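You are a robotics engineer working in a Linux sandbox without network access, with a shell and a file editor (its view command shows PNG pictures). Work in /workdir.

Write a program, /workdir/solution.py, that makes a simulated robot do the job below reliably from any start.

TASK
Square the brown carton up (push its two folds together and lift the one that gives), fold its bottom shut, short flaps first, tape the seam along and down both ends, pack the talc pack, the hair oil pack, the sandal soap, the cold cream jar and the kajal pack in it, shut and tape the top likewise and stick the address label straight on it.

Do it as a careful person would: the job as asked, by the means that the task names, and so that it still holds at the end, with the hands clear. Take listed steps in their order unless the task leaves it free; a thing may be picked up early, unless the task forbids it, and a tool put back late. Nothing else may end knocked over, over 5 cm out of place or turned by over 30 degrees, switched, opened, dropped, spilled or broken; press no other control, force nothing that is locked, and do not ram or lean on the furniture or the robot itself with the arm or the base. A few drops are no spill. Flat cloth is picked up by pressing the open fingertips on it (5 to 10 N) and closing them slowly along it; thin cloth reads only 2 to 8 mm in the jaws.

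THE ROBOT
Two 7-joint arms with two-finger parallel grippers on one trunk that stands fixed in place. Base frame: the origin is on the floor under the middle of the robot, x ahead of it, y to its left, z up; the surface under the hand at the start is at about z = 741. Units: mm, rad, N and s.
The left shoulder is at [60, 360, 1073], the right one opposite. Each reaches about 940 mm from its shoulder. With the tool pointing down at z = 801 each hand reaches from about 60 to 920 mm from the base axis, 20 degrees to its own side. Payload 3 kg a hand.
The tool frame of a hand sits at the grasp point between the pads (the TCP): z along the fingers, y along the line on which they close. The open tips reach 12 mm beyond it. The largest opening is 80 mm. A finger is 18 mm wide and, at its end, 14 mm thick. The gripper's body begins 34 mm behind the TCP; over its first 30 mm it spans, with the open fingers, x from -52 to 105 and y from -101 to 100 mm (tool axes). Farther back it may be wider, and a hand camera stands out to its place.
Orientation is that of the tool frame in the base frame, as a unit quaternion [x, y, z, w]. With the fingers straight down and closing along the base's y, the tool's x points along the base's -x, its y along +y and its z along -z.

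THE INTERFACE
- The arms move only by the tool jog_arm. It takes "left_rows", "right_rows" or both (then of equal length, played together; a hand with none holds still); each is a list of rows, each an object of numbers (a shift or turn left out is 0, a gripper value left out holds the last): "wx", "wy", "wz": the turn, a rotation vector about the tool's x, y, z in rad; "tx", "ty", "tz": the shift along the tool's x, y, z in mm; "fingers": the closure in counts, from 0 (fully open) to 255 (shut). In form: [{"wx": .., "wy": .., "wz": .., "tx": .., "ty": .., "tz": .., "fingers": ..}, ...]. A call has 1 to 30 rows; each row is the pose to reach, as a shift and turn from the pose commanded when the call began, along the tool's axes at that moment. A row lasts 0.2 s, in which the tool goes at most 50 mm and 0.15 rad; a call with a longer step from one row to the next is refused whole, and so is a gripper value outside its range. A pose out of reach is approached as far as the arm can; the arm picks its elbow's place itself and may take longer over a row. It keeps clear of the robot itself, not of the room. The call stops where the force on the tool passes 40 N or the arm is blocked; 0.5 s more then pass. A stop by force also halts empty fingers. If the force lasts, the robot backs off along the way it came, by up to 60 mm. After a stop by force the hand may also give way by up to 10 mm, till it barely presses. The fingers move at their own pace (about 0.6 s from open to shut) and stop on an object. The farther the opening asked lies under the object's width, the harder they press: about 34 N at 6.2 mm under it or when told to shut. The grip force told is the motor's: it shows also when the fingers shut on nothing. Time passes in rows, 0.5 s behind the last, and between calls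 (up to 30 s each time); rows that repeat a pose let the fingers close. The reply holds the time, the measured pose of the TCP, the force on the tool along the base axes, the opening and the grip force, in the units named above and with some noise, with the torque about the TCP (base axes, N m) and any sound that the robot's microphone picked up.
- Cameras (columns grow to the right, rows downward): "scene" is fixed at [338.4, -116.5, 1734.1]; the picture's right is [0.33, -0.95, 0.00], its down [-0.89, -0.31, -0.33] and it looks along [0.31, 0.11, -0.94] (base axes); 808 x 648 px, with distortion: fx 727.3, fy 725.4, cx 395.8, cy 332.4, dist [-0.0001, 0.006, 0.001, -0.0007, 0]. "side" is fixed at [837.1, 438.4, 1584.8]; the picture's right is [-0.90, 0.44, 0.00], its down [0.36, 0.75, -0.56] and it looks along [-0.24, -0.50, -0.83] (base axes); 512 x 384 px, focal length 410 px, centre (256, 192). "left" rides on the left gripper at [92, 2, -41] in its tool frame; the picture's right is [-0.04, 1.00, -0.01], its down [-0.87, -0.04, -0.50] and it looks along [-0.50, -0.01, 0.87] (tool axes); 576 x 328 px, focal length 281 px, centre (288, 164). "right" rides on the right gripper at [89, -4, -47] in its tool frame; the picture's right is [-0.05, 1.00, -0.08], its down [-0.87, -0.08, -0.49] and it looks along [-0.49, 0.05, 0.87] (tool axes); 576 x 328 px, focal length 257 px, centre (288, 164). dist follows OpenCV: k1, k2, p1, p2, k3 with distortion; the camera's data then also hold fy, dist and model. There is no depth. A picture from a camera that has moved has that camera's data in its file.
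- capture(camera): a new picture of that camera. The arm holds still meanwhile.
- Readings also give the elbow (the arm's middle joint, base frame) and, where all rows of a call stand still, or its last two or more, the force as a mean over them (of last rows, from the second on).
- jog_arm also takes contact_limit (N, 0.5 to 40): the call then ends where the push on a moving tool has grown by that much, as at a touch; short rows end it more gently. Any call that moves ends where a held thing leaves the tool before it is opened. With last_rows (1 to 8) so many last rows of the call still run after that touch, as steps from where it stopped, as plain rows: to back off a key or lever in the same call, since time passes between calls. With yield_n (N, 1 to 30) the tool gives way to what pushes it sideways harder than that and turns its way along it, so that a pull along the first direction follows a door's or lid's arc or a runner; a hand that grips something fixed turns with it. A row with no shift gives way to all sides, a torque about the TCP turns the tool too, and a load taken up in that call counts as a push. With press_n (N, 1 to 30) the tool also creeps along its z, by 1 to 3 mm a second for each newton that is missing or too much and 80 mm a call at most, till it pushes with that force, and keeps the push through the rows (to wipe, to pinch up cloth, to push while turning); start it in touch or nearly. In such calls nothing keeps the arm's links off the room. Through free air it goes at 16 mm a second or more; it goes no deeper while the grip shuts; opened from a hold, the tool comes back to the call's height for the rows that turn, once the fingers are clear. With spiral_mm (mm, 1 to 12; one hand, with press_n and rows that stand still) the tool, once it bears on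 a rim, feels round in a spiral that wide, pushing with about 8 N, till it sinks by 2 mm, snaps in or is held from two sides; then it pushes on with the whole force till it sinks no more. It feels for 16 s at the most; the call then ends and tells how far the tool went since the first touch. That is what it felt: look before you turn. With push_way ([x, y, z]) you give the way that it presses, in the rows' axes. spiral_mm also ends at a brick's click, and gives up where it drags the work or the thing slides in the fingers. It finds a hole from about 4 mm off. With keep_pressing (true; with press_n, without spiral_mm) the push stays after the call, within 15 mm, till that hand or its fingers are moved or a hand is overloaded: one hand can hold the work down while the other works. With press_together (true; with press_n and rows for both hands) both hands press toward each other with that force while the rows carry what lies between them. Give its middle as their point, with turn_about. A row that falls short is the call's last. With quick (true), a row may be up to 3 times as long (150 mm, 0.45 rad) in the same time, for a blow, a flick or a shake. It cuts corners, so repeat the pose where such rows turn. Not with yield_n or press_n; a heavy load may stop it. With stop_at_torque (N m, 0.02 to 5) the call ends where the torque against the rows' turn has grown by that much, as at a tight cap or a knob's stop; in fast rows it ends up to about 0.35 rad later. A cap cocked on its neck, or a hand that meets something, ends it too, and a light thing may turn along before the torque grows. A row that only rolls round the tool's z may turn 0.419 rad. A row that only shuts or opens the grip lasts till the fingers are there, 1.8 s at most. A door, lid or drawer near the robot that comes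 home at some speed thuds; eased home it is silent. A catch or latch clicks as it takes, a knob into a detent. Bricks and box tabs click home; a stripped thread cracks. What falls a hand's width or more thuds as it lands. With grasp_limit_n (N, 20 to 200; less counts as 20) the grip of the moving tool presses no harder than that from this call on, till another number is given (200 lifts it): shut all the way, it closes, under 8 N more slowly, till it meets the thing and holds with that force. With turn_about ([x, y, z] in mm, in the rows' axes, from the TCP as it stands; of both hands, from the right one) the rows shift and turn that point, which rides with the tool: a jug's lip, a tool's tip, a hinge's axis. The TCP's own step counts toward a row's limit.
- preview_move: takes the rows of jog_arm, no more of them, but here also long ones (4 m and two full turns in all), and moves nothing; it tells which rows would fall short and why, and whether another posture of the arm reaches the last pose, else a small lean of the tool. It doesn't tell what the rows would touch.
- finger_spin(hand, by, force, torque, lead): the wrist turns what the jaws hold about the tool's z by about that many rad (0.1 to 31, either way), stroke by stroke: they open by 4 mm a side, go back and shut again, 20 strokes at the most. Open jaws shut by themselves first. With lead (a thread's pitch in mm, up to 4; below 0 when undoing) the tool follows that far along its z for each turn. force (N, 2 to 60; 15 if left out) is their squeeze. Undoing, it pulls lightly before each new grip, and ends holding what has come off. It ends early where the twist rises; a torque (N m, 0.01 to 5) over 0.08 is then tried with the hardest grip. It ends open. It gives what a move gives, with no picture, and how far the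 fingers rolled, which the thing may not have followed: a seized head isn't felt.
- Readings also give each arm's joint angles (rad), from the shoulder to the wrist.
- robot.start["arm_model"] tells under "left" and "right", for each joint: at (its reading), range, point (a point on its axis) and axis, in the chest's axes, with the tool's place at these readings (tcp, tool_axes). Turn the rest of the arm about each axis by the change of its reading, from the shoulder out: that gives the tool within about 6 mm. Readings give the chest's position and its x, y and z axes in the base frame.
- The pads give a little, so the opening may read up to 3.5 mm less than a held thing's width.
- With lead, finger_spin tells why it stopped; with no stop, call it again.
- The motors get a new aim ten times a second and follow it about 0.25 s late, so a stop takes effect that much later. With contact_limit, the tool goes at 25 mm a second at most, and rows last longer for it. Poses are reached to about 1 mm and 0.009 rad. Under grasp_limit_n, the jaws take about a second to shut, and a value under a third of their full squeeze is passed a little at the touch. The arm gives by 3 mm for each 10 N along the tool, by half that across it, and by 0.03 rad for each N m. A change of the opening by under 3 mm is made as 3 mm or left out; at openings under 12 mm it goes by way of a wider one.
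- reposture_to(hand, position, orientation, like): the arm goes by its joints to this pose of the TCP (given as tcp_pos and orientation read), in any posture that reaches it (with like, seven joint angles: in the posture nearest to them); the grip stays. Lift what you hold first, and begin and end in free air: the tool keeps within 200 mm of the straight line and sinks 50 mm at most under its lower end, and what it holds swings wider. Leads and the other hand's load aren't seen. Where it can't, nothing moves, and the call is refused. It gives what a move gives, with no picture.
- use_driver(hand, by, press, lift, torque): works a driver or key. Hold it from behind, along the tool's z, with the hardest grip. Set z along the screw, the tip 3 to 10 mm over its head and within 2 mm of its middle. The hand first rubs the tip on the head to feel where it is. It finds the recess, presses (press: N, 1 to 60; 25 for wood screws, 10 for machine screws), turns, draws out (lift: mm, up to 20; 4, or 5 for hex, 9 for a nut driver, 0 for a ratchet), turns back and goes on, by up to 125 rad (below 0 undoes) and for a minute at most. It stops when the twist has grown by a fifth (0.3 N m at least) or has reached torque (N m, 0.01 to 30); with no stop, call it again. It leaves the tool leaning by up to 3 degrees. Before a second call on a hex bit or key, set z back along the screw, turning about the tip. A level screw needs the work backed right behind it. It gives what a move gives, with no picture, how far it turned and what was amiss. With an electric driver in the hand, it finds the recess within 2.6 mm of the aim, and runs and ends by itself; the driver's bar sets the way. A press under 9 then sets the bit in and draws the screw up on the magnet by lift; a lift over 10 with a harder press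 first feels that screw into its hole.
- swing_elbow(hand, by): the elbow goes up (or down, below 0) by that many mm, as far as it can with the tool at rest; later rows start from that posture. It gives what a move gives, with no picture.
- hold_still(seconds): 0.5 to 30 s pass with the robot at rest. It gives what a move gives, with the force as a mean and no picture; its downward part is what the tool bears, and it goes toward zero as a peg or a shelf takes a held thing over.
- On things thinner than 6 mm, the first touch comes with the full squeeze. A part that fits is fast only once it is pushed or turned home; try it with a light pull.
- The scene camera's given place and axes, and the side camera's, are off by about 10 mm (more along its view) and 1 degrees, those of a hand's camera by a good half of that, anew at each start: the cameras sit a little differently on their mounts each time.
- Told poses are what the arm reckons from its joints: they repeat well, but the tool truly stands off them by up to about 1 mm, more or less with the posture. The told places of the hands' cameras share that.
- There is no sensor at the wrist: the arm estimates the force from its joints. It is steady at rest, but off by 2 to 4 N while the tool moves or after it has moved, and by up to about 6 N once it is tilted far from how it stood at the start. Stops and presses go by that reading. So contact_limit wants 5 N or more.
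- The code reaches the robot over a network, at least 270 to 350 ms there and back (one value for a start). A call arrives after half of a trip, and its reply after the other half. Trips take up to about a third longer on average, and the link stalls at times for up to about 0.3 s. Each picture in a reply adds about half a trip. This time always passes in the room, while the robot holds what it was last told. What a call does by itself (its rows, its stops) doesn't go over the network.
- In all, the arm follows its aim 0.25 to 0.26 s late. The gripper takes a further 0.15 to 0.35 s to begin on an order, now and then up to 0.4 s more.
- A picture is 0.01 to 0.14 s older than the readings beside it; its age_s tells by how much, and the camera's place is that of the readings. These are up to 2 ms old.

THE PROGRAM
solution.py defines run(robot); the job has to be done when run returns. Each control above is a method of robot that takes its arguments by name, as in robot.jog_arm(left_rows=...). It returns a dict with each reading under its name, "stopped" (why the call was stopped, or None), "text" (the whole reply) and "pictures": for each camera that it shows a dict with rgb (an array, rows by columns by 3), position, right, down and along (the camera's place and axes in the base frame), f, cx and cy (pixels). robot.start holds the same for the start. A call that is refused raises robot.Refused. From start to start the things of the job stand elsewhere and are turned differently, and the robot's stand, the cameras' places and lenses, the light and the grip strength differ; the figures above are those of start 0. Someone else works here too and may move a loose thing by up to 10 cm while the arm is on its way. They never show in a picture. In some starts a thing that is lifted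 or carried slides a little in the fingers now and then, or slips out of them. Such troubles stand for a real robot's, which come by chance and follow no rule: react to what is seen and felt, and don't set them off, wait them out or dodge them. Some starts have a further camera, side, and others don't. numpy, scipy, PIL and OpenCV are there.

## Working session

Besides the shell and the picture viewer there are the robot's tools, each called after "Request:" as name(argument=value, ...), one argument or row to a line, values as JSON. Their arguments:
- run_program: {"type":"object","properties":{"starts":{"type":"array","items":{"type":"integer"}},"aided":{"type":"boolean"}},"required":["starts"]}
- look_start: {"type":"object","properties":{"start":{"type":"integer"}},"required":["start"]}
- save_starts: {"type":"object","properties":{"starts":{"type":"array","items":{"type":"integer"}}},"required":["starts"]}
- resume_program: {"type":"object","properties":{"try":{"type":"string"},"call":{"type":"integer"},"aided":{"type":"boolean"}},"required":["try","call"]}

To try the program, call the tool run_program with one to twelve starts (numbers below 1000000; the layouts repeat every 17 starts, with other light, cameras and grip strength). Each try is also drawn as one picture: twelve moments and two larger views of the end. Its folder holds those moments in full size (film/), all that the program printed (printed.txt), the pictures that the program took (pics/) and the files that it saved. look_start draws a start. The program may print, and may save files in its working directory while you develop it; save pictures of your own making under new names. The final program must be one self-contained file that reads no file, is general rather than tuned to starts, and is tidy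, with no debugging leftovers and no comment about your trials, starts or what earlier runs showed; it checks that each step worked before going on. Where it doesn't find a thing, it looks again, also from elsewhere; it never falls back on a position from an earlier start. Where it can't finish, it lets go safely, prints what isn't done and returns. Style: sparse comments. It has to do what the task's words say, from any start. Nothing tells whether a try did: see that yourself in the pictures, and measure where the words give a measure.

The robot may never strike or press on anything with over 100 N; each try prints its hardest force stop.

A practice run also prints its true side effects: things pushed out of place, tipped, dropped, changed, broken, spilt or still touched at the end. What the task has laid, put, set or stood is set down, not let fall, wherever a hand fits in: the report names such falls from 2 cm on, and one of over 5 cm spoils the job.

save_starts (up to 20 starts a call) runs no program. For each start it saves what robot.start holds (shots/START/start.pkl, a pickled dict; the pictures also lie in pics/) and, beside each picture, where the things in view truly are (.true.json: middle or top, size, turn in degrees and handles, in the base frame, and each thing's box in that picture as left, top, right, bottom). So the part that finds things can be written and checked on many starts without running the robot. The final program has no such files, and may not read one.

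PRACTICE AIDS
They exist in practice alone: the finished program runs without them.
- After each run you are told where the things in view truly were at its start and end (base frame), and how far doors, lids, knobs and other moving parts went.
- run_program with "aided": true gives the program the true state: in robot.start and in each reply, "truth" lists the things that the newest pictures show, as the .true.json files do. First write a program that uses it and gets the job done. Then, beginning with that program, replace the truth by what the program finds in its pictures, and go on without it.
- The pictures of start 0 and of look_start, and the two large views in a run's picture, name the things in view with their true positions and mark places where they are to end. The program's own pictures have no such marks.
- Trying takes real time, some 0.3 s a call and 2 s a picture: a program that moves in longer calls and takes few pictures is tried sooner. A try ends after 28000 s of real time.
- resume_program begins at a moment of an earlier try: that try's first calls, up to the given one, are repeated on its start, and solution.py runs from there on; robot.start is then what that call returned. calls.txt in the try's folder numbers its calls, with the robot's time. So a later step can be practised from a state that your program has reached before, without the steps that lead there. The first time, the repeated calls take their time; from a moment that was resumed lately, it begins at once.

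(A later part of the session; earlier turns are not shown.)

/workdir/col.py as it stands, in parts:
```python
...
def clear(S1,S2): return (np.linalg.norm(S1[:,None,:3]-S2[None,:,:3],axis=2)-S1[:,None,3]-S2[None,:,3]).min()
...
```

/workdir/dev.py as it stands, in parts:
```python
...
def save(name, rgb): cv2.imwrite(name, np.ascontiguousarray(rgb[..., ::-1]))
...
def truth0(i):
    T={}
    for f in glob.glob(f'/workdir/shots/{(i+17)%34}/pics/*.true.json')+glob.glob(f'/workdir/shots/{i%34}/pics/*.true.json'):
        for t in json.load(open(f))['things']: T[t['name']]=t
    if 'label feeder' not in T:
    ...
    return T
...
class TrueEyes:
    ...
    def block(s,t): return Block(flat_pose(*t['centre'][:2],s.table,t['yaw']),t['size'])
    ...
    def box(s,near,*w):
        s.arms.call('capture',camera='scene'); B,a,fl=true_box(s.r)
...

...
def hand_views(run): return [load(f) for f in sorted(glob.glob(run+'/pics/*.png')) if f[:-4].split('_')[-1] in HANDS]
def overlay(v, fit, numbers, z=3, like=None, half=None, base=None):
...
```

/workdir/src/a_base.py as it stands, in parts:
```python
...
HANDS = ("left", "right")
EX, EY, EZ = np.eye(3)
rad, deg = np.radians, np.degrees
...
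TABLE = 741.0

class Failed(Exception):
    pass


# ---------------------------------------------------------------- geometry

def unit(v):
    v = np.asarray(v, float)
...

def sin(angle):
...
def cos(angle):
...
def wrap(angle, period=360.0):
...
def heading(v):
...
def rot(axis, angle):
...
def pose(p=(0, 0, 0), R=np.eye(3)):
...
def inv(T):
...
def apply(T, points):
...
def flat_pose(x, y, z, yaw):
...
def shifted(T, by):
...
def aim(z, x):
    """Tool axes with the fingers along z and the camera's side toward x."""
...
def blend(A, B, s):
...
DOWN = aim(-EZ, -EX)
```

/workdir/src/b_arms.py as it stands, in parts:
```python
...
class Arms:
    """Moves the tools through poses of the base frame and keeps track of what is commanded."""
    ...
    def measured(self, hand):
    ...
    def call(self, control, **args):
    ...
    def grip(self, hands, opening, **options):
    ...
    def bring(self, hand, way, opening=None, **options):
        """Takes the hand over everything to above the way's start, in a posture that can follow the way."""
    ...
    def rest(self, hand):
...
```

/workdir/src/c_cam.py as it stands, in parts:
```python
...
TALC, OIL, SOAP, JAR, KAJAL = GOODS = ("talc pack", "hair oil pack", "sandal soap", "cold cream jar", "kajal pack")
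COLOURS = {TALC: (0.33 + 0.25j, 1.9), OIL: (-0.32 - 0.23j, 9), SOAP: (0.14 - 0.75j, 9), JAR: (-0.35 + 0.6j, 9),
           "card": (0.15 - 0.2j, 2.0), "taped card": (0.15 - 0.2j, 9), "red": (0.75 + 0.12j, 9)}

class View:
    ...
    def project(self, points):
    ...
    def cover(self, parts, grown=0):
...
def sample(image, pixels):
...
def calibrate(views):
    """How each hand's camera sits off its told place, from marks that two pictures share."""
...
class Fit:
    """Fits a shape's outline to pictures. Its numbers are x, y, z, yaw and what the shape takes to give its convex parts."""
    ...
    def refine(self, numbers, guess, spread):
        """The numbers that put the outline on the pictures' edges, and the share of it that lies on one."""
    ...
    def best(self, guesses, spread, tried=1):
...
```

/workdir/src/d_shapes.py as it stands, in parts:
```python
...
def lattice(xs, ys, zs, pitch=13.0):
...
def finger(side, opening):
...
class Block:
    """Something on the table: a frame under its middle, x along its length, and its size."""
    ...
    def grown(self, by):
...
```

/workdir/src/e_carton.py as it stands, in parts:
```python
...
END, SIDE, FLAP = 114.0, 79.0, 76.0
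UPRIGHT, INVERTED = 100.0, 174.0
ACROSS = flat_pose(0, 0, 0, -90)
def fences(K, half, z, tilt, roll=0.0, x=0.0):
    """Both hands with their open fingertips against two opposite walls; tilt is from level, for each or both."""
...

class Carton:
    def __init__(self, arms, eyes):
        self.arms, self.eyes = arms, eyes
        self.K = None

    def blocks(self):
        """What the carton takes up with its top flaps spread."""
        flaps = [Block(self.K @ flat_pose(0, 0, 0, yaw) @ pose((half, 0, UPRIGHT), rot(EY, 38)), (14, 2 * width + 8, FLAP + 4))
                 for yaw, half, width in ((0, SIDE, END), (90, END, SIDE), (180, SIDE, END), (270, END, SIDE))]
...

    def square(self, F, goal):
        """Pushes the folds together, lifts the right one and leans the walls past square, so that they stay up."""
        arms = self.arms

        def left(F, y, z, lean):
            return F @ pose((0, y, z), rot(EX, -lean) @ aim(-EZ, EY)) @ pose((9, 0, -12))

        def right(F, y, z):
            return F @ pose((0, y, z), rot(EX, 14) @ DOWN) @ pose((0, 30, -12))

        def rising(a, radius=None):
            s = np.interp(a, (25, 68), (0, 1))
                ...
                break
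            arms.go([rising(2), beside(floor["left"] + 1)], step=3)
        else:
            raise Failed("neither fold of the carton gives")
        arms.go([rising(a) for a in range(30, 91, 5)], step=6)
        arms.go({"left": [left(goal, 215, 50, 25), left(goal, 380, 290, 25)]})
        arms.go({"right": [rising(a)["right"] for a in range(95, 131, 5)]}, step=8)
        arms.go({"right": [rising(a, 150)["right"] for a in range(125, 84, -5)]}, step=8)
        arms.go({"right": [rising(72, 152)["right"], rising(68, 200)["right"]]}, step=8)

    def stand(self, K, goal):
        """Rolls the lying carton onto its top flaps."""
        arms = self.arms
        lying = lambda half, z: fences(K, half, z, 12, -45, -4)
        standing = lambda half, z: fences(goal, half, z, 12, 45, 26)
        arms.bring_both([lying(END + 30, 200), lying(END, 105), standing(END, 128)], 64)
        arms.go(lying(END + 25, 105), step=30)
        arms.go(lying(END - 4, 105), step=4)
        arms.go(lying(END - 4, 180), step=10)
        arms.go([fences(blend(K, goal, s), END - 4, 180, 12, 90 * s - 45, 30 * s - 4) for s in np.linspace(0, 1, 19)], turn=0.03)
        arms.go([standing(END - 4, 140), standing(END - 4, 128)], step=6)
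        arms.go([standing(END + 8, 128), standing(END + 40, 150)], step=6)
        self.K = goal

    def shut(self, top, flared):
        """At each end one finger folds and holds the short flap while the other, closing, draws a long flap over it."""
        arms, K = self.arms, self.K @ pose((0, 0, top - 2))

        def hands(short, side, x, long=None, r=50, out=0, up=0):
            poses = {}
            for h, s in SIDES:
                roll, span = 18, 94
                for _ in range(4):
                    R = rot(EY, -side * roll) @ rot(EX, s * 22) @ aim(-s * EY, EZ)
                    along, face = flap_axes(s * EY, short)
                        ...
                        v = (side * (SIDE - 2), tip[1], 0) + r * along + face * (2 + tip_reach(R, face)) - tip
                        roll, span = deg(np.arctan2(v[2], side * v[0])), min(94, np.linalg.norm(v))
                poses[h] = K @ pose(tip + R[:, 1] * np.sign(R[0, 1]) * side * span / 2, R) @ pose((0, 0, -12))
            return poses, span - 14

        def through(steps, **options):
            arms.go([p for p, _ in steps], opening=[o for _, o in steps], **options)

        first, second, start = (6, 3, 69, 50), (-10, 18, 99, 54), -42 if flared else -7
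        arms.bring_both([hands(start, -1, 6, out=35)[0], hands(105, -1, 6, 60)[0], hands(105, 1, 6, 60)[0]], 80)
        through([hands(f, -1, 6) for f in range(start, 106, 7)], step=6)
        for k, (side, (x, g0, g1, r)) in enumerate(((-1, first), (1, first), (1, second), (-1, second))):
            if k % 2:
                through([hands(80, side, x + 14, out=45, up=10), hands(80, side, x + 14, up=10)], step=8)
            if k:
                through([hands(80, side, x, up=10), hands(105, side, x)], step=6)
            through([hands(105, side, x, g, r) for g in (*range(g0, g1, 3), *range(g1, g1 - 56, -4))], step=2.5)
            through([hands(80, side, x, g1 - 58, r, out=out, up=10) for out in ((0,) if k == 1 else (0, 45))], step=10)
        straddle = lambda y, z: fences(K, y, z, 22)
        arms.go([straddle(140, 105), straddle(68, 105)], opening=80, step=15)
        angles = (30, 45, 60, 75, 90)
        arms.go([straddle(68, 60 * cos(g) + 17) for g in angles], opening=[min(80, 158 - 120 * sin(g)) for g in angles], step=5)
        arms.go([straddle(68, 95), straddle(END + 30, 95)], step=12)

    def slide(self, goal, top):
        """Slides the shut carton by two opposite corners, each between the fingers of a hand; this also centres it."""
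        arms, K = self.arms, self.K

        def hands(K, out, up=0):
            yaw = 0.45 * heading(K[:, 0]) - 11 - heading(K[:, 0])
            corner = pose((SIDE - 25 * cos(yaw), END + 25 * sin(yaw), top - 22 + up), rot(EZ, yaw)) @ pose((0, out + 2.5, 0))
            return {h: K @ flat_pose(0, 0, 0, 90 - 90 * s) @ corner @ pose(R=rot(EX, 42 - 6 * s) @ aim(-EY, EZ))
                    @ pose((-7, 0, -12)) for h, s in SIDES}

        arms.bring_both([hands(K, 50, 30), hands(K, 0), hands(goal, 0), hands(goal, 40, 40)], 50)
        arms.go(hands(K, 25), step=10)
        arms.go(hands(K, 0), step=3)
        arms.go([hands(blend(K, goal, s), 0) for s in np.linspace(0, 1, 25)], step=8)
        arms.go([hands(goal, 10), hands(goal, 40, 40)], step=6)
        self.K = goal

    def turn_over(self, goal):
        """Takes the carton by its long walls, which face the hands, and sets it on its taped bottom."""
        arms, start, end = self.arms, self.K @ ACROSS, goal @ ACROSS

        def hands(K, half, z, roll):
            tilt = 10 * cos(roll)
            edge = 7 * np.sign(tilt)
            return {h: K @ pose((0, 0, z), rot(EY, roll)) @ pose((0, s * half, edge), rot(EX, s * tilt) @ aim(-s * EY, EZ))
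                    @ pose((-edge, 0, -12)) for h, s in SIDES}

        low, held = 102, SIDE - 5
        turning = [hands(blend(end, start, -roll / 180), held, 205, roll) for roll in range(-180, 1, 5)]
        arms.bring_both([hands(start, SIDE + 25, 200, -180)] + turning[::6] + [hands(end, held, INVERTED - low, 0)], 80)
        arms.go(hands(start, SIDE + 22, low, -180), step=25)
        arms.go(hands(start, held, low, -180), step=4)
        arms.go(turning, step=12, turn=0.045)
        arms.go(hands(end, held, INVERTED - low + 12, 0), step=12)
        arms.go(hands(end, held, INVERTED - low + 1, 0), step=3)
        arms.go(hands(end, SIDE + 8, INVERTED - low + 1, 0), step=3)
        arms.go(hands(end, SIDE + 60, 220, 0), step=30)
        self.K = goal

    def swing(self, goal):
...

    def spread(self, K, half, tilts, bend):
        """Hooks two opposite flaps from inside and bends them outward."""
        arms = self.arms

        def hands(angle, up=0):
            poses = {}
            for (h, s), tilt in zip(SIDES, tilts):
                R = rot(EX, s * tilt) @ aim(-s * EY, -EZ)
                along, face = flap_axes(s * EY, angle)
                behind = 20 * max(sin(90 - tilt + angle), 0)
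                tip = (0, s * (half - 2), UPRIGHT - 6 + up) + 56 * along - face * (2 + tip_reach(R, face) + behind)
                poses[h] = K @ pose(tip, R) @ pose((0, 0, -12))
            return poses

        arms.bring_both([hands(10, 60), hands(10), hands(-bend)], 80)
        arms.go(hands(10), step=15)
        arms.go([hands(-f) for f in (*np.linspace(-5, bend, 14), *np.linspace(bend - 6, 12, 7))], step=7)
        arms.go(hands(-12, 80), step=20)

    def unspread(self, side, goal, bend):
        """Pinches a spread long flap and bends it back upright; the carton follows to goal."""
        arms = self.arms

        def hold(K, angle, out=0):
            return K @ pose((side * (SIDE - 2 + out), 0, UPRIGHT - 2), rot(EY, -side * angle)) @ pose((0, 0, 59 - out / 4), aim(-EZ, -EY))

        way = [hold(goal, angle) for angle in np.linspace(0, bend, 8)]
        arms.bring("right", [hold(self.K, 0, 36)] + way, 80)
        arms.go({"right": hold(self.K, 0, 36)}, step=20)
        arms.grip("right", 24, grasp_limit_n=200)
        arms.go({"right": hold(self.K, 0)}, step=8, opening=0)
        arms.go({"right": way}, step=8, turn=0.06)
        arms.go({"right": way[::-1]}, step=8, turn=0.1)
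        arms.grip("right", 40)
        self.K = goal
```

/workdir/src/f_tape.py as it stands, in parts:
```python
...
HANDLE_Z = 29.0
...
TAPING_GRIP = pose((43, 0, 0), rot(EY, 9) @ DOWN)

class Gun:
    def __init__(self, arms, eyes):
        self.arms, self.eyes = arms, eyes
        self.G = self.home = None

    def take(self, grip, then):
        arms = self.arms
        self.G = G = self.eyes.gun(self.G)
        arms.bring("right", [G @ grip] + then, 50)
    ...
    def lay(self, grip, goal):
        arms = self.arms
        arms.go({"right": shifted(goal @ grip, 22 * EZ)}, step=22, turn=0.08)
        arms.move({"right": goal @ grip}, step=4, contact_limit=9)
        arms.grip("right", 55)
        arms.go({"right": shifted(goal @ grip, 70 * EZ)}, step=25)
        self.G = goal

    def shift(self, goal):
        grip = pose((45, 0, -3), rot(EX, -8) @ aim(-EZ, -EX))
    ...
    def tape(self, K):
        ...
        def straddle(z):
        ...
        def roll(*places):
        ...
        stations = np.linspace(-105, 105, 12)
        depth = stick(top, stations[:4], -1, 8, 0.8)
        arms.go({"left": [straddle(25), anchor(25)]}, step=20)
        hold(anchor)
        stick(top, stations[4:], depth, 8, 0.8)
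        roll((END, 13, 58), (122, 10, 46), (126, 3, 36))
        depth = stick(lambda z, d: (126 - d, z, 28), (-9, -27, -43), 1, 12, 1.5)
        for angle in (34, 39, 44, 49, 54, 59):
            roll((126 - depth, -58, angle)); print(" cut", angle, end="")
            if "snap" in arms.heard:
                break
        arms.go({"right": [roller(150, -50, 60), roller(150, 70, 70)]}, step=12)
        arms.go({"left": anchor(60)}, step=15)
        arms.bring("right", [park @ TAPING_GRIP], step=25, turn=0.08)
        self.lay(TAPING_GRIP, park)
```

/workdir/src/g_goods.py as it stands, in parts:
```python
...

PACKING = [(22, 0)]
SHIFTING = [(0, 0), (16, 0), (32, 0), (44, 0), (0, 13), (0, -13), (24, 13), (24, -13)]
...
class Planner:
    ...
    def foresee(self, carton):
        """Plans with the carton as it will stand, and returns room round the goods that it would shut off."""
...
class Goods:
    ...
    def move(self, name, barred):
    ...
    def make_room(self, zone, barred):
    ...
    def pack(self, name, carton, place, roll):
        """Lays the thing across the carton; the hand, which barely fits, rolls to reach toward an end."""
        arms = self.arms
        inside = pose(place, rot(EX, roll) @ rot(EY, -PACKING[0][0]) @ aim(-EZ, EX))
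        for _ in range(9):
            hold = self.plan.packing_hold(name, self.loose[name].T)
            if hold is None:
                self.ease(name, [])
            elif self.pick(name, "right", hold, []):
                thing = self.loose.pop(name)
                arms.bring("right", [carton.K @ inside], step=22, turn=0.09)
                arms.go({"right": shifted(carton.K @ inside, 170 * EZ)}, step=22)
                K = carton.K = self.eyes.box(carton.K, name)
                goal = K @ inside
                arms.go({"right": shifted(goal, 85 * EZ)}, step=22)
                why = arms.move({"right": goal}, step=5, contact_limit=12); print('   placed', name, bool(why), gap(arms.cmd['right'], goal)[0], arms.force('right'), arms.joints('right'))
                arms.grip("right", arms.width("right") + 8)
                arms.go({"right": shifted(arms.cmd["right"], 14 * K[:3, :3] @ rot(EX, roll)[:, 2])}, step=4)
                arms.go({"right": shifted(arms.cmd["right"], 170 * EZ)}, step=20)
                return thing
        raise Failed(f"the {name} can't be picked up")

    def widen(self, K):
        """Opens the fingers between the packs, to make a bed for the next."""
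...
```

View /workdir/v/a.png

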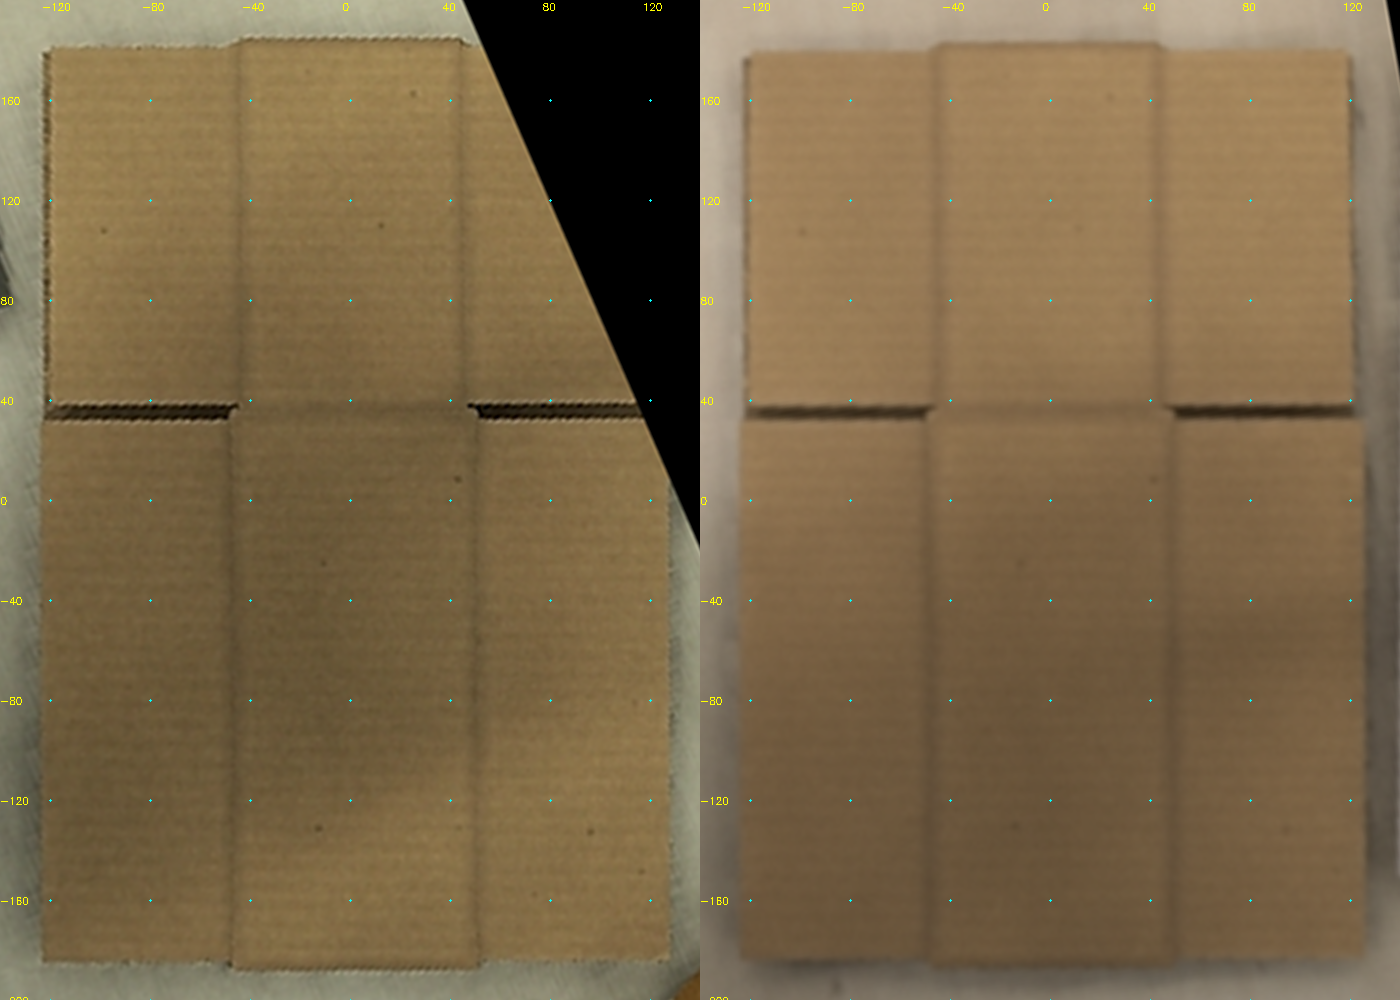

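```bash
cd /workdir
cat > src/h_eyes.py <<'E'


# ---------------------------------------------------------------- seeing

SIZES = {TALC: (105, 52, 30), OIL: (108, 36, 36), SOAP: (78, 50, 27), JAR: (50, 50, 34), KAJAL: (85, 24, 20)}
FEEDER_TOP = 75.0
SURVEY = {"left": ((660, 230, 0, 38), (660, -10, -10, 38), (690, 300, -90, 55), (640, -60, -70, 55), (600, 150, 180, 0)),
          "right": ((660, -620, 0, 38), (660, -300, 0, 38), (660, -20, 5, 38), (640, -150, 80, 55), (690, -450, 90, 55),
                    (620, -520, 180, 0))}


def cuboid(xs, ys, zs):
    return np.array(list(product(*[v if np.ndim(v) else (-v, v) for v in (xs, ys, zs)])), float)


def drum(x, y, radius, zs):
    return np.array([(x + radius * cos(a), y + radius * sin(a), z) for a in range(0, 360, 15) for z in zs])


def pack_shape(length, width, height):
    return [cuboid(length / 2, width / 2, (0, height))]


def lid_shape(_, width, height):
    return [drum(0, 0, width / 2, (0.68 * height, height))]


def label_shape(wider):
    return [cuboid(57 + wider, 38 + wider, (0,))]


def gun_shape(wider):
    return [cuboid((-57 - wider, 71 + wider), 11 + wider, (16.5, 41.5)), drum(133, 26, 36 + wider, (53.5,))]


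def flat_shape(wider):
    boards = ((124, -182, 38, 9), (120, 30, 182, 5), (124, -32, 182, 0), (120, -182, -30, 3), (46, -185, 0, 7), (46, -9, 185, 2))
    return [cuboid(x + wider, (right - wider, left + wider), (z, z + 4)) for x, right, left, z in boards]


def lying_shape(angle):
    lean = np.array([EX, EY, (0, -cos(angle), sin(angle))])
    return [np.vstack([cuboid(124, END - 7, SIDE), cuboid(120, END, SIDE - 7)]) @ lean + SIDE * sin(angle) * EZ]


def standing_shape(top, shear, *flaps):
    """The flaps' angles go round from the one at +x, a long one."""
    parts = [np.vstack([cuboid(SIDE, END - 5, (0, top - 2)), cuboid(SIDE - 5, END, (4, top - 6))])]
    for k, angle in enumerate(flaps):
        half, width, crease = (END, SIDE, top - 6) if k % 2 else (SIDE, END, top - 2)
        parts.append(apply(flat_pose(0, 0, crease, 90 * k) @ pose((half - 2, 0, 0), rot(EY, -angle)), cuboid(2, width - 7, (0, FLAP))))
    return [part + part[:, :1] * sin(shear) * EY for part in parts]


def corners(block):
    return apply(block.T, pack_shape(*block.size)[0])


def place_of(T):
    return (*T[:3, 3], heading(T[:, 0]))


def peaks(image, count):
    tops = np.argwhere(image == ndimage.maximum_filter(image, 15))
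    return sorted(map(tuple, tops), key=image.__getitem__, reverse=True)[:count]


class Eyes:
    """Finds things with the hands' cameras and keeps where they are."""

    def __init__(self, arms):
        self.arms, self.table = arms, TABLE
        self.goods, self.fixed = {}, {}
        self.offset, self.tone = dict.fromkeys(HANDS, np.eye(4)), dict.fromkeys(HANDS, 0.0)
        self.rim = self.top = None

    def snap(self, hand):
        arms = self.arms
        view = View(arms.call("capture", camera=hand)["pictures"][hand], hand)
        view.T, view.log = view.T @ self.offset[hand], view.log - self.tone[hand]
        fingers = [apply(arms.measured(hand), finger(side, arms.width(hand))) for side in (1, -1)]
        view.clear = view.cover(fingers, 14) == 0
        return view

    def look(self, hand, target, distance=185, like=None):
        """A picture from above, with the hand turned about as it is, or like that."""
        arms = self.arms
        R = arms.cmd[hand][:3, :3] if like is None else like
        ahead = unit(np.cross(R[:, 1], EZ))
        side = np.sign(ahead @ R @ (-0.5, 0, 0.87))
        T = pose((*(target - side * distance * ahead)[:2], arms.high), aim(-EZ, -ahead))
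        for _ in range(4):
            x, _, z = apply(inv(T), target) - (90, 0, -44)
            T = T @ pose(R=rot(EY, deg(np.arctan2(x, z)) + 27))
        arms.bring(hand, [T], 80)
        return self.snap(hand)

    def overview(self, hand, x, y, yaw, lean):
        self.arms.bring(hand, [flat_pose(x, y, self.arms.high, yaw) @ pose(R=rot(EY, -lean) @ aim(-EZ, EX))], 80)
        return self.snap(hand)

    def look_round(self, aside=0):
        views = []
        self.arms.rest("right")
        for hand, stops in SURVEY.items():
            views += [self.overview(hand, x - aside / 2, y + aside, yaw, lean) for x, y, yaw, lean in stops]
            self.arms.rest(hand)
        return views

    def grid(self, height):
        return np.stack(np.meshgrid(np.arange(430, 1000, 4), np.arange(-960, 540, 4), self.table + height, indexing="ij"), -1)[:, :, 0]

    def adjust(self, views):
        """Calibrates the cameras' places and colours, and finds the table's top."""
        offset = calibrate(views)
        for hand in HANDS:
            own = [view for view in views if view.hand == hand]
            colours = np.vstack([sample(view.log, view.project(self.grid(0)[40:115, 45:315])).reshape(-1, 3) for view in own])
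            colours = colours[colours.max(1) > np.nanmedian(colours[:, 1]) - 0.6]
            warmth = colours[:, 0] - colours[:, 2]
            tone = np.median(colours[abs(warmth - np.percentile(warmth, 35)) < 0.08], 0)
            self.offset[hand], self.tone[hand] = self.offset[hand] @ offset[hand], self.tone[hand] + tone
            for view in own:
                view.T, view.log = view.T @ offset[hand], view.log - tone
        patches = ndimage.label(ndimage.binary_opening(Fit(views, "table", None).plan(self.grid(0)) > 0.5, iterations=3))[0]
        top = patches == np.bincount(patches[patches > 0]).argmax()
        self.rim = cv2.convexHull(self.grid(0)[top][:, :2].astype(np.float32))
        self.top = cv2.fillConvexPoly(np.zeros(top.shape), cv2.convexHull(np.argwhere(top)[:, ::-1]), 1)

    def on_table(self, points, margin=12):
        return all(cv2.pointPolygonTest(self.rim, (float(p[0]), float(p[1])), True) > margin for p in points)

    def others(self, name):
        blocks = {**{n: [b] for n, b in self.goods.items()}, **self.fixed}
        return [corners(b) for n in blocks if n != name for b in blocks[n]]

    def spots(self, fit, height, radius, count=2):
        grid = self.grid(height)
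        plan = fit.plan(grid) * self.top
        stands_out = ndimage.gaussian_filter(plan, radius / 4) - 0.5 * ndimage.gaussian_filter(plan, radius / 2)
        return [grid[spot][:2] for spot in peaks(stands_out, count)]

    def accept(self, what, fits, least):
        numbers, quality = max(fits, key=lambda fit: fit[1])
        if quality < least:
            raise Unseen(f"the {what} isn't seen")
        return flat_pose(*numbers[:4]), numbers[4:]

    def find_label(self, views, near=None):
        """The label on its feeder; without near, also the table's height, from the feeder's."""
        fit, grid = Fit(views, "label", label_shape), self.grid(FEEDER_TOP)
        plan, nearby = fit.plan(grid), lattice((-100, 100), (-100, 100), (0, 0), 4)
        matches, yaws = [], range(-40, 41, 5)
        for yaw in yaws:
            x, y, _ = (nearby @ rot(EZ, yaw)).T
            label = (abs(x) < 55) & (abs(y) < 36)
            frame = (abs(x - 26) < 54) & (abs(y) < 54) & ((x > 59) | (abs(y) > 40))
            matches.append(cv2.filter2D(np.log(plan + 0.1), -1, (label / label.sum() - frame / frame.sum()).reshape(51, 51).T))
        matches = np.array(matches) * self.top
        guesses = [np.array([*grid[spot], yaws[matches[:, spot[0], spot[1]].argmax()], 0.4]) for spot in peaks(matches.max(0), 4)]
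        spread = np.array([10, 10, 8 * (near is None), 8, 0.7])
        L = self.accept("address label", [fit.refine(guess, guess, spread) for guess in guesses], 0.5)[0]
        self.table = L[2, 3] - FEEDER_TOP
        self.fixed["feeder"] = [Block(L @ pose((26, 0, -FEEDER_TOP)), (118, 120, FEEDER_TOP)),
                                Block(L @ pose((0, 0, -FEEDER_TOP)), (118, 80, FEEDER_TOP + 2))]
        return L

    def find_gun(self, views):
        fit = Fit(views, "red", gun_shape, self.others("gun"))
        fits = [fit.best([(*(hub - rot(EZ, yaw)[:2, :2] @ (133, 26)), self.table, yaw, 0) for yaw in range(0, 360, 4)], (6, 6, 0, 3, 0.7))
                for hub in self.spots(fit, 53, 25)]
        G = self.accept("tape gun", fits, 0.6)[0] @ pose((0, 0, HANDLE_Z))
        self.fixed["gun"] = gun_blocks(G)
        return G

    def find_flat(self, views):
        fit = Fit(views, "card", flat_shape, self.others("carton"))
        guesses = [(*spot, self.table, yaw, 0) for spot in self.spots(fit, 8, 90) for yaw in range(-60, 61, 10)]
        F = self.accept("flat carton", [fit.best(guesses, (20, 20, 0, 6, 0.7))], 0.5)[0]
        self.fixed["carton"] = [Block(F, (252, 374, 14))]
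        return F

    def find_good(self, name, views, near=None):
        """Near where it was and as large, or else anywhere on the table, lying on either long face."""
        fit, boxy = Fit(views, name, pack_shape if name != JAR else lid_shape, self.others(name)), name != JAR
        length, width, height = SIZES[name]
        if near:
            fits = [fit.best([(*place_of(near.T), *near.size)], (10, 10, 0, 12 * boxy, boxy, 1, 0.5))]
        else:
            fits = [fit.best([(*spot, self.table, yaw, *size) for yaw in range(0, 1 + 160 * boxy, 20)],
                             (8, 8, 0, 12 * boxy, *(0.06 * np.multiply(size, (boxy, 1, 1)))))
                    for spot in self.spots(fit, 0.7 * height, width / 2.5)
                    for size in [(length, width, height), (length, height, width)][:1 + (name in (TALC, SOAP))]]
        T, size = self.accept(name, fits, 0.55)
        self.goods[name] = Block(T, size if boxy else size[[1, 1, 2]])
        return self.goods[name]

    def survey(self, aside):
        views = self.look_round(aside)
        self.adjust(views)
        self.goods.clear()
        self.fixed.clear()
        found = self.find_label(views), self.find_gun(views)
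        for name in GOODS:
            self.find_good(name, views)
        return (*found, self.find_flat(views))

    def insist(self, find, views):
        try:
            return find(views)
        except Unseen:
            return find(self.look_round())

    def good(self, name, hand):
        try:
            return self.find_good(name, [self.snap(hand)], self.goods[name])
        except Unseen:
            return self.find_good(name, self.look_round())

    def flat(self, near):
        return self.insist(self.find_flat, [self.look("right", near[:3, 3], 70, DOWN)])

    def gun(self, near):
        return self.insist(self.find_gun, [self.look("right", apply(near, (60, 10, 0)), 50, DOWN)])

    def label(self, near):
        x, y = near[:2, 3]
        return self.insist(lambda views: self.find_label(views, near), [self.overview("left", x - 150, y, heading(near[:, 0]), 45)])

    def carton(self, views, near, shape, measures, spread, hidden=()):
        """The carton's frame and measures; it is looked for within a hand's width of near."""
        fit = Fit(views, "card", shape, self.others("carton") + list(hidden))
        fits = [fit.best([(*place_of(near), *measures)], (15, 15, 0, 6, *spread))]
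        if fits[0][1] < 0.7:
            tries = product((-80, -40, 0, 40, 80), (-80, -40, 0, 40, 80), range(-60, 61, 20))
            fits.append(fit.best([(*place_of(near @ flat_pose(x, y, 0, yaw)), *measures) for x, y, yaw in tries], (15, 15, 0, 6, *spread), 4))
        return self.accept("carton", fits, 0.5)
E
python - <<'E'
s=open('/workdir/src/a_base.py').read()
s=s.replace("""class Failed(Exception):
    pass
""","""class Failed(Exception):
    pass


class Unseen(Failed):
    pass
""")
open('/workdir/src/a_base.py','w').write(s)
s=open('/workdir/src/c_cam.py').read()
s=s.replace('''"card": (0.15 - 0.2j, 2.0), "taped card": (0.15 - 0.2j, 9), ''','''"card": (0.16 - 0.19j, 9), ''')
open('/workdir/src/c_cam.py','w').write(s)

s=open('/workdir/src/e_carton.py').read()
a=s.index("        self.K = None\n"); b=s.index("    def square(")
s=s[:a]+'''        self.K, self.top, self.flaps = None, INVERTED, np.zeros(4)

    def drag(self, goal):
        arms = self.arms
        for attempt in range(7):
            F = self.K = self.eyes.flat(self.K)
            off = inv(goal) @ F
            if np.linalg.norm(off[:2, 3]) < 12 + 2 * attempt and abs(heading(off[:, 0])) < 4 + attempt:
                return
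            hold = pose((-20, 0, 25), DOWN)
            arms.bring("right", [F @ hold, goal @ hold], 80)
            arms.go({"right": shifted(F @ hold, 12 * EZ)}, step=30)
            arms.move({"right": shifted(F @ hold, -10 * EZ)}, step=3, contact_limit=5)
            arms.move({"right": goal @ inv(F) @ arms.cmd["right"]}, step=8, turn=0.03, press_n=7)
            self.K = goal
        raise Failed("the flat carton doesn't slide to where both hands reach it")

    def views(self, hands):
        return [self.eyes.look(hand, apply(self.K, (0, 0, 0.6 * self.top))) for hand in hands]

    def see_lying(self):
        views = [self.eyes.look(h, apply(self.K, (0, 0, 60)), like=T[:3, :3]) for h, T in fences(self.K, 0, 0, 30).items()]
        self.K, (angle,) = self.eyes.carton(views, self.K, lying_shape, [76], [12])
        return angle

    def see(self, hands=HANDS, views=None, hidden=()):
        self.K, measures = self.eyes.carton(views or self.views(hands), self.K, standing_shape,
                                            (self.top, 0, *self.flaps), (0, 1.5, 12, 12, 12, 12), hidden)
        self.flaps = measures[2:]
        self.eyes.fixed["carton"] = carton_blocks(self.K)

'''+s[b:]
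s=s.replace('''class Carton:''','''def carton_blocks(K):
    """What the carton takes up with its top flaps spread."""
    flaps = [Block(K @ flat_pose(0, 0, 0, yaw) @ pose((half, 0, UPRIGHT), rot(EY, 38)), (14, 2 * width + 8, FLAP + 4))
             for yaw, half, width in ((0, SIDE, END), (90, END, SIDE), (180, SIDE, END), (270, END, SIDE))]
    return flaps + [Block(K, (2 * SIDE + 8, 2 * END + 8, UPRIGHT + 60))]


class Carton:''')
s=s.replace('''    def square(self, F, goal):
        """Pushes the folds together, lifts the right one and leans the walls past square, so that they stay up."""
        arms = self.arms
''','''    def square(self, goal):
        """Pushes the folds together, lifts the right one and leans the walls past square, so that they stay up."""
        arms, F = self.arms, self.K
''')
s=s.replace('''rising(68, 200)["right"]]}, step=8)
''','''rising(68, 200)["right"]]}, step=8)
        self.K = goal @ pose((0, 52, 0))
''')
s=s.replace('''    def stand(self, K, goal):
        """Rolls the lying carton onto its top flaps."""
        arms = self.arms
''','''    def stand(self, goal):
        """Rolls the lying carton onto its top flaps."""
        arms, K = self.arms, self.K
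''')
s=s.replace("def shut(self, top, flared):","def shut(self):").replace("self.K @ pose((0, 0, top - 2))","self.K @ pose((0, 0, self.top - 2))")
s=s.replace("-42 if flared else -7","-42 if min(self.flaps[1::2]) < -12 else -7")
s=s.replace('''straddle(END + 30, 95)], step=12)
''','''straddle(END + 30, 95)], step=12)
        self.flaps = np.array([48, 88, 48, 88])
''')
s=s.replace("def slide(self, goal, top):","def slide(self, goal):").replace("top - 22 + up","self.top - 22 + up")
s=s.replace('''        arms.go(hands(end, SIDE + 60, 220, 0), step=30)
        self.K = goal
''','''        arms.go(hands(end, SIDE + 60, 220, 0), step=30)
        self.K, self.top, self.flaps = goal, UPRIGHT, np.zeros(4)
''')
s=s.replace('''    def spread(self, K, half, tilts, bend):
        """Hooks two opposite flaps from inside and bends them outward."""
        arms = self.arms
''','''    def spread(self, short, bend=76):
        """Hooks the two flaps that face the hands from inside and bends them outward."""
        arms = self.arms
        K, half, tilts = (self.K, END, (72, 78)) if short else (self.K @ ACROSS, SIDE, (64, 72))
''')
s=s.replace('''        arms.go(hands(-12, 80), step=20)
''','''        arms.go(hands(-12, 80), step=20)
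        self.flaps[int(short)::2] = -35
''')
s=s.replace('''        arms.grip("right", 40)
        self.K = goal''','''        arms.grip("right", 40)
        self.K, self.flaps[1 - side] = goal, 0''')
open('/workdir/src/e_carton.py','w').write(s)

s=open('/workdir/src/f_tape.py').read()
s=s.replace('''class Gun:''','''def gun_blocks(G):
    parts = (((7, 0), (132, 26, 44)), ((133, 26), (110, 110, 60)), ((210, -20), (76, 54, 58)))
    return [Block(G @ pose((*at, -HANDLE_Z)), size) for at, size in parts]


class Gun:''')
s=s.replace('''        self.G = goal

    def shift''','''        self.G, self.eyes.fixed["gun"] = goal, gun_blocks(goal)

    def shift''')
s=s.replace("roll((126 - depth, -58, angle))","roll((126 - depth, -46, angle))")
s=s.replace('''        self.lay(TAPING_GRIP, park)
''','''        self.lay(TAPING_GRIP, park)
        return rips
''')
open('/workdir/src/f_tape.py','w').write(s)

s=open('/workdir/src/g_goods.py').read()
s=s.replace('''                K = carton.K = self.eyes.box(carton.K, name)
                goal = K @ inside
''','''                held = Block(arms.cmd["right"] @ inv(hold), thing.size).grown(4)
                carton.see(views=[self.eyes.snap("right")], hidden=[corners(held)])
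                K, goal = carton.K, carton.K @ inside
''')
open('/workdir/src/g_goods.py','w').write(s)
E
cat > src/i_job.py <<'E'


# ---------------------------------------------------------------- the job

def label_hold(frame, x, z, tilt):
    return frame @ pose((x, 0, z), rot(EY, tilt) @ aim(EX, EY)) @ pose((0, 0, -12))


class Job:
    def __init__(self, robot):
        self.arms = Arms(robot)
        self.eyes = Eyes(self.arms)
        self.carton, self.gun, self.goods = (part(self.arms, self.eyes) for part in (Carton, Gun, Goods))
        self.label = self.bench = None
        self.attempt = 0

    def turned(self, yaw):
        """The carton's place when its seam points at the robot."""
        x, y, z = self.bench[:3, 3]
        return flat_pose(x - 15, y, z, yaw)

    def survey(self):
        eyes = self.eyes
        self.label, self.gun.G, self.carton.K = eyes.survey(30 * self.attempt)
        self.gun.home, self.arms.high = self.gun.G, eyes.table + 315
        y = next((y for y in range(-280, -200, 5) if eyes.on_table([(790, y - 410)], 35)), -200)
        x = next((x for x in range(660, 685, 5) if eyes.on_table([(x, y)], 105)), 685)
        self.bench = flat_pose(x, y, eyes.table, 8)

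    def park_gun(self):
        self.gun.shift(flat_pose(650, self.bench[1, 3] - 410, self.eyes.table + HANDLE_Z, 5))

    def square(self):
        carton, bench = self.carton, self.bench
        flat = bench @ pose((0, -40, 0))
        room = [Block(bench, (270, 500, 100))] + self.goods.plan.foresee(carton_blocks(bench))
        self.goods.make_room([Block(blend(carton.K, flat, s), (256, 378, 14)) for s in np.linspace(0.15, 1, 7)], room)
        self.arms.rest("left")
        carton.drag(flat)
        self.goods.make_room(room, [])
        self.arms.rest("left")
        carton.drag(flat)
        carton.square(bench @ pose((0, -120, 0)))
        if carton.see_lying() < 55:
            raise Failed("the carton's walls don't stay up")

    def stand(self):
        self.carton.stand(self.bench)
        self.carton.see()

    def shut(self):
        self.carton.shut()
        self.carton.see()
        if min(self.carton.flaps[::2]) < 30:
            raise Failed("the long flaps don't stay folded")

    def tape(self):
        carton = self.carton
        carton.slide(self.turned(82))
        carton.see()
        self.gun.tape(carton.K @ pose((0, 0, carton.top)))
        carton.flaps = np.full(4, 90.0)
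        self.arms.rest("left")
        carton.see(["right"])
        if min(carton.flaps[::2]) < 75:
            raise Failed("the tape doesn't hold the flaps")

    def turn_over(self):
        self.carton.turn_over(self.turned(92))
        self.carton.see()

    def spread_long(self):
        self.carton.spread(short=False)
        self.carton.see()

    def swing(self):
        self.arms.rest("left")
        self.carton.swing(self.bench)
        self.carton.see(["right"])

    def spread_short(self):
        self.carton.spread(short=True)
        self.carton.see()

    def pack(self, name):
        self.goods.plan.later = self.goods.plan
        if name == SOAP:
            self.goods.widen(self.carton.K)
        self.goods.pack(name, self.carton, *BEDS[name])

    def unspread(self):
        for side, bend in ((1, 47), (-1, 42)):
            self.carton.see(["right"])
            self.carton.unspread(side, self.bench, bend)
        self.carton.see(["right"])

    def stick_label(self):
        arms, carton = self.arms, self.carton
        L = self.label = self.eyes.label(self.label)
        peel = [label_hold(L, x, z, 33) for x, z in ((-80, 4), (-45, 4), (-43, 10), (-41, 22), (-45, 45), (-70, 80), (-90, 130))]
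        arms.bring("left", peel, 24)
        arms.go({"left": peel[0]}, step=25)
        arms.go({"left": peel[1]}, step=5)
        arms.grip("left", 0, grasp_limit_n=20)
        arms.go({"left": peel[2:]}, step=6)
        carton.see(["right"])
        arms.rest("right")
        goal = carton.K @ flat_pose(33, 0, UPRIGHT, -90)
        lay = [label_hold(goal, *p) for p in ((-15, 110, 35), (-14, 76, 35), (-15, 68, 36), (-22, 56, 42), (-29, 42, 50), (-34, 28, 57),
                                              (-35, 24, 58), (-50, 24, 58), (-75, 24, 58))]
        arms.bring("left", lay, step=25, turn=0.08)
        arms.go({"left": lay[0]}, step=20)
        arms.go({"left": lay[1:7]}, step=3, turn=0.04)
        arms.grip("left", 16)
        arms.go({"left": lay[7:]}, step=4)
        arms.go({"left": shifted(lay[-1], 60 * EZ)}, step=15)
        self.label = goal

    def smooth_label(self):
        arms = self.arms
        guess = np.array([*place_of(self.label), 0.4])
        fit = Fit([self.eyes.look("left", self.label[:3, 3], 60, rot(EZ, guess[3]) @ DOWN)], "label", label_shape)
        fits = [fit.refine(guess + (x, y, 0, 0, 0), guess, np.array([20, 20, 0, 10, 0.7])) for x, y in product((-9, 0, 9), repeat=2)]
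        L = self.eyes.accept("label on the carton", fits, 0.6)[0]
        presses = [L @ pose((x, 0, 12), DOWN) for x in (0, 22, 44, -22, -44)]
        arms.bring("left", presses, 30)
        for press in presses:
            arms.go({"left": shifted(press, 8 * EZ)}, step=25)
            arms.move({"left": shifted(press, -9 * EZ)}, step=3, contact_limit=7)
            arms.go({"left": shifted(press, 8 * EZ)})

    def put_gun_back(self):
        self.arms.rest("left")
        self.gun.shift(self.gun.home)
        self.arms.rest("right")

    def steps(self):
        packing = [(f"pack the {name}", lambda name=name: self.pack(name)) for name in GOODS]
        return [("look over the table", self.survey), ("lay the tape gun aside", self.park_gun),
                ("square the carton up", self.square), ("stand it bottom up", self.stand), ("fold the bottom shut", self.shut),
                ("tape the bottom", self.tape), ("turn the carton over", self.turn_over),
                ("spread the long flaps", self.spread_long), ("turn the carton round", self.swing),
                ("spread the short flaps", self.spread_short), *packing, ("raise the long flaps", self.unspread),
                ("fold the top shut", self.shut), ("tape the top", self.tape), ("stick the label on", self.stick_label),
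                ("press the label down", self.smooth_label), ("put the tape gun back", self.put_gun_back)]
E
python - <<'E'
s=open('/workdir/src/g_goods.py').read()
s=s.replace('''PACKING = [(22, 0)]''','''BEDS = {TALC: ((8, -36, 58), -20), OIL: ((8, 33, 62), 18), SOAP: ((8, 5, 47), 0), JAR: ((10, 6, 66), 2), KAJAL: ((8, -53, 74), -22)}
PACKING = [(22, 0)]''')
open('/workdir/src/g_goods.py','w').write(s)
E
cat > exp/t1.py <<'E'
import sys; sys.path.insert(0,'/workdir')
from dev import *
for run in sum([sorted(glob.glob(a)) for a in sys.argv[1:]],[]):
    i=int(run.split('start')[1])%17; T=truth0(i); tz=T['brown carton']['foot_top_z'][0]
    V=hand_views(run)[2:13]; t=time.time(); E=Eyes(None); Q=[]
    for v in V: v.clear[240:,100:220]=False; v.clear[240:,380:500]=False
    E.look_round=lambda a:V; acc=E.accept
    E.accept=lambda w,f,l:(Q.append('/'.join(f'{100*q:.0f}' for q in sorted([x[1] for x in f])[::-1][:2])),acc(w,f,l))[1]
    L,G,F=E.survey(0); print(run[5:],f'{time.time()-t:.1f}s',*Q)
    def err(A,B,p=360): o=inv(B)@A; return f'({o[0,3]:.1f} {o[1,3]:.1f} {wrap(heading(o[:,0]),p):.1f})'
    l=T['address label']; c=T['brown carton']
    print(f'  z{E.table-tz:.1f}',err(L,flat_pose(*l['centre'],l['yaw']+90)),err(F,flat_pose(*c['centre'],c['yaw']+90)@pose((0,-75,0))),*[err(E.goods[n].T,flat_pose(*T[n]['centre'],T[n]['yaw']),180 if n!=JAR else .01)+str((E.goods[n].size-T[n]['size']).round().astype(int)) for n in GOODS])
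E
python exp/t1.py 'runs/073_*'; grep -n "33,\s*0" runs/070_start13/solution.py; cat runs/070_start13/solution.py
```

```text
073_start100 3.9s 95/26 93/18 100/84 97/97 100/77 95/0 79/45 93
  z1.4 (-0.1 -0.5 -0.4) (1.1 -0.1 -0.0) (-0.3 -0.0 -0.4)[ 1 -1  0] (0.2 -0.5 0.5)[0 0 0] (0.3 -0.5 0.5)[ 0  0 -1] (-0.5 -0.4 -0.0)[-2 -2 -2] (-0.6 -3.4 -0.4)[-1  6 -1]
7:    goal=K@flat_pose(33,0,0,-90)
import sys; sys.path.insert(0,'/workdir')
from dev import *
def run(robot):
    robot = Log(robot, 2); A = Arms(robot)
    L=flat_pose(827,122,808,6); K=flat_pose(650,-279.5,833,81)
    def at(L,x,z,t,y=0): return L@pose((x,y,z),rot(EY,t)@aim(EX,EY))@pose((0,0,-12))
    goal=K@flat_pose(33,0,0,-90)
    def rep(w,cam='left'):
        A.call('capture',camera=cam); t=robot.T['address label']
        print(w,robot.n,'address label' in robot.seen,apply(inv(goal),t['centre']),t['yaw'],t['tilt'],t['foot_top_z'],A.force('left'),A.width('left'),A.heard); A.heard=[]
    Tc=inv(A.cmd['right'])@View(A.call('capture',camera='right')['pictures']['right']).T
    eye=campose(Tc,goal[:3,3]+(0,0,20),(0.15,1,-0.35),-EZ,200)
    A.bring('right',[eye]); A.go({'right':eye})
    A.bring('left',[at(L,-90,30,33),at(L,-42,0,33),at(L,-120,100,33),at(goal,-42,60,33)],24)
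    A.go({'left':at(L,-80,3,33)},step=30)
    A.go({'left':at(L,-44,3,33)},step=5,contact_limit=6)
    A.grip('left',0,grasp_limit_n=20); rep('shut')
    A.go({'left':[at(L,x,z,33) for x,z in ((-43,10),(-41,22),(-45,45),(-70,80),(-90,130))]},step=6); rep('up')
    A.go({'left':at(goal,-15,110,35)},step=25,turn=0.08); rep('over','right')
    for x,z,t in ((-14,76,35),(-15,68,36),(-22,56,42),(-29,42,50),(-34,28,57),(-37,18,60)):
        A.go({'left':at(goal,x,z,t)},step=4); rep(f'{x} {z}','right')
    A.grip('left',16); rep('open','right')
    for x,z,t in ((-50,18,60),(-75,18,60)):
        A.go({'left':at(goal,x,z,t)},step=3); rep(f'{x} {z}','right')
    A.go({'left':at(goal,-75,80,70)},step=20); rep('off','right'); A.call('capture',camera='left')Traceback (most recent call last):
  File "/workdir/exp/t1.py", line 9, in <module>
    L,G,F=E.survey(0); print(run[5:],f'{time.time()-t:.1f}s',*Q)
          ~~~~~~~~^^^
  File "/workdir/src/h_eyes.py", line 203, in survey
    found = self.find_label(views), self.find_gun(views)
            ~~~~~~~~~~~~~~~^^^^^^^
  File "/workdir/src/h_eyes.py", line 162, in find_label
    L = self.accept("address label", [fit.refine(guess, guess, spread) for guess in guesses], 0.5)[0]
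        ~~~~~~~~~~~^^^^^^^^^^^^^^^^^^^^^^^^^^^^^^^^^^^^^^^^^^^^^^^^^^^^^^^^^^^^^^^^^^^^^^^^^^^^^^^
  File "/workdir/exp/t1.py", line 8, in <lambda>
    E.accept=lambda w,f,l:(Q.append('/'.join(f'{100*q:.0f}' for q in sorted([x[1] for x in f])[::-1][:2])),acc(w,f,l))[1]
                                                                                                           ~~~^^^^^^^
  File "/workdir/src/h_eyes.py", line 146, in accept
    raise Unseen(f"the {what} isn't seen")
dev.Unseen: the address label isn't seen
```

```bash
cd /workdir && cat >> dev.py <<'E'
def prepared(run):
    V=hand_views(run)[2:13]; E=Eyes(None)
    for v in V: v.clear[240:,100:220]=False; v.clear[240:,380:500]=False
    E.adjust(V); return E,V
def sees(v,p): return np.isfinite(sample(v.log,v.project(np.array([[p]],float)))).all()
E
cat > exp/t2.py <<'E'
import sys; sys.path.insert(0,'/workdir')
from dev import *
E,V=prepared('runs/073_start103'); print([v.hand[0] for v in V])
E.accept=lambda w,f,l:print(f) or 1/0
try: E.find_label(V)
except ZeroDivisionError: pass
l=truth0(1)['address label']; print(l['centre'],l['yaw']+90)
f=Fit(V,'label',label_shape); n=np.array([*l['centre'],l['yaw']+90,0.])
r=[np.hstack(([overlay(v,f,n,2,like=k if j else None,half=50) for v,k in f.seen if sees(v,n[:3])]*8)[:8]) for j in (0,1)]
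E,V=prepared('runs/073_start100'); t=truth0(15)[KAJAL]
f=Fit(V,KAJAL,pack_shape); n=np.array([*t['centre'][:2],748,t['yaw'],*t['size']])
r+=[np.hstack(([overlay(v,f,n,2,like=k if j else None,half=50) for v,k in f.seen if sees(v,n[:3])]*8)[:8]) for j in (0,1)]
save('v/a.png',np.vstack(r))
E
python exp/t2.py
```

```text
['l', 'l', 'l', 'l', 'l', 'r', 'r', 'r', 'r', 'r', 'r']
[(array([ 786. , -777. ,  814.8,   -0.9,    0.4]), np.float64(0.37373737373737376)), (array([ 902.4, -423.2,  816.3,  -39.8,    0.4]), np.float64(0.017772630353768668)), (array([ 986. , -704. ,  815.9,  -40. ,    0.4]), np.float64(0.0)), (array([901.4, 311.6, 813.8,  39.2,   0.4]), np.float64(0.01738944947719574))]
[830.0, 134.0, 805.0] -1.0
```

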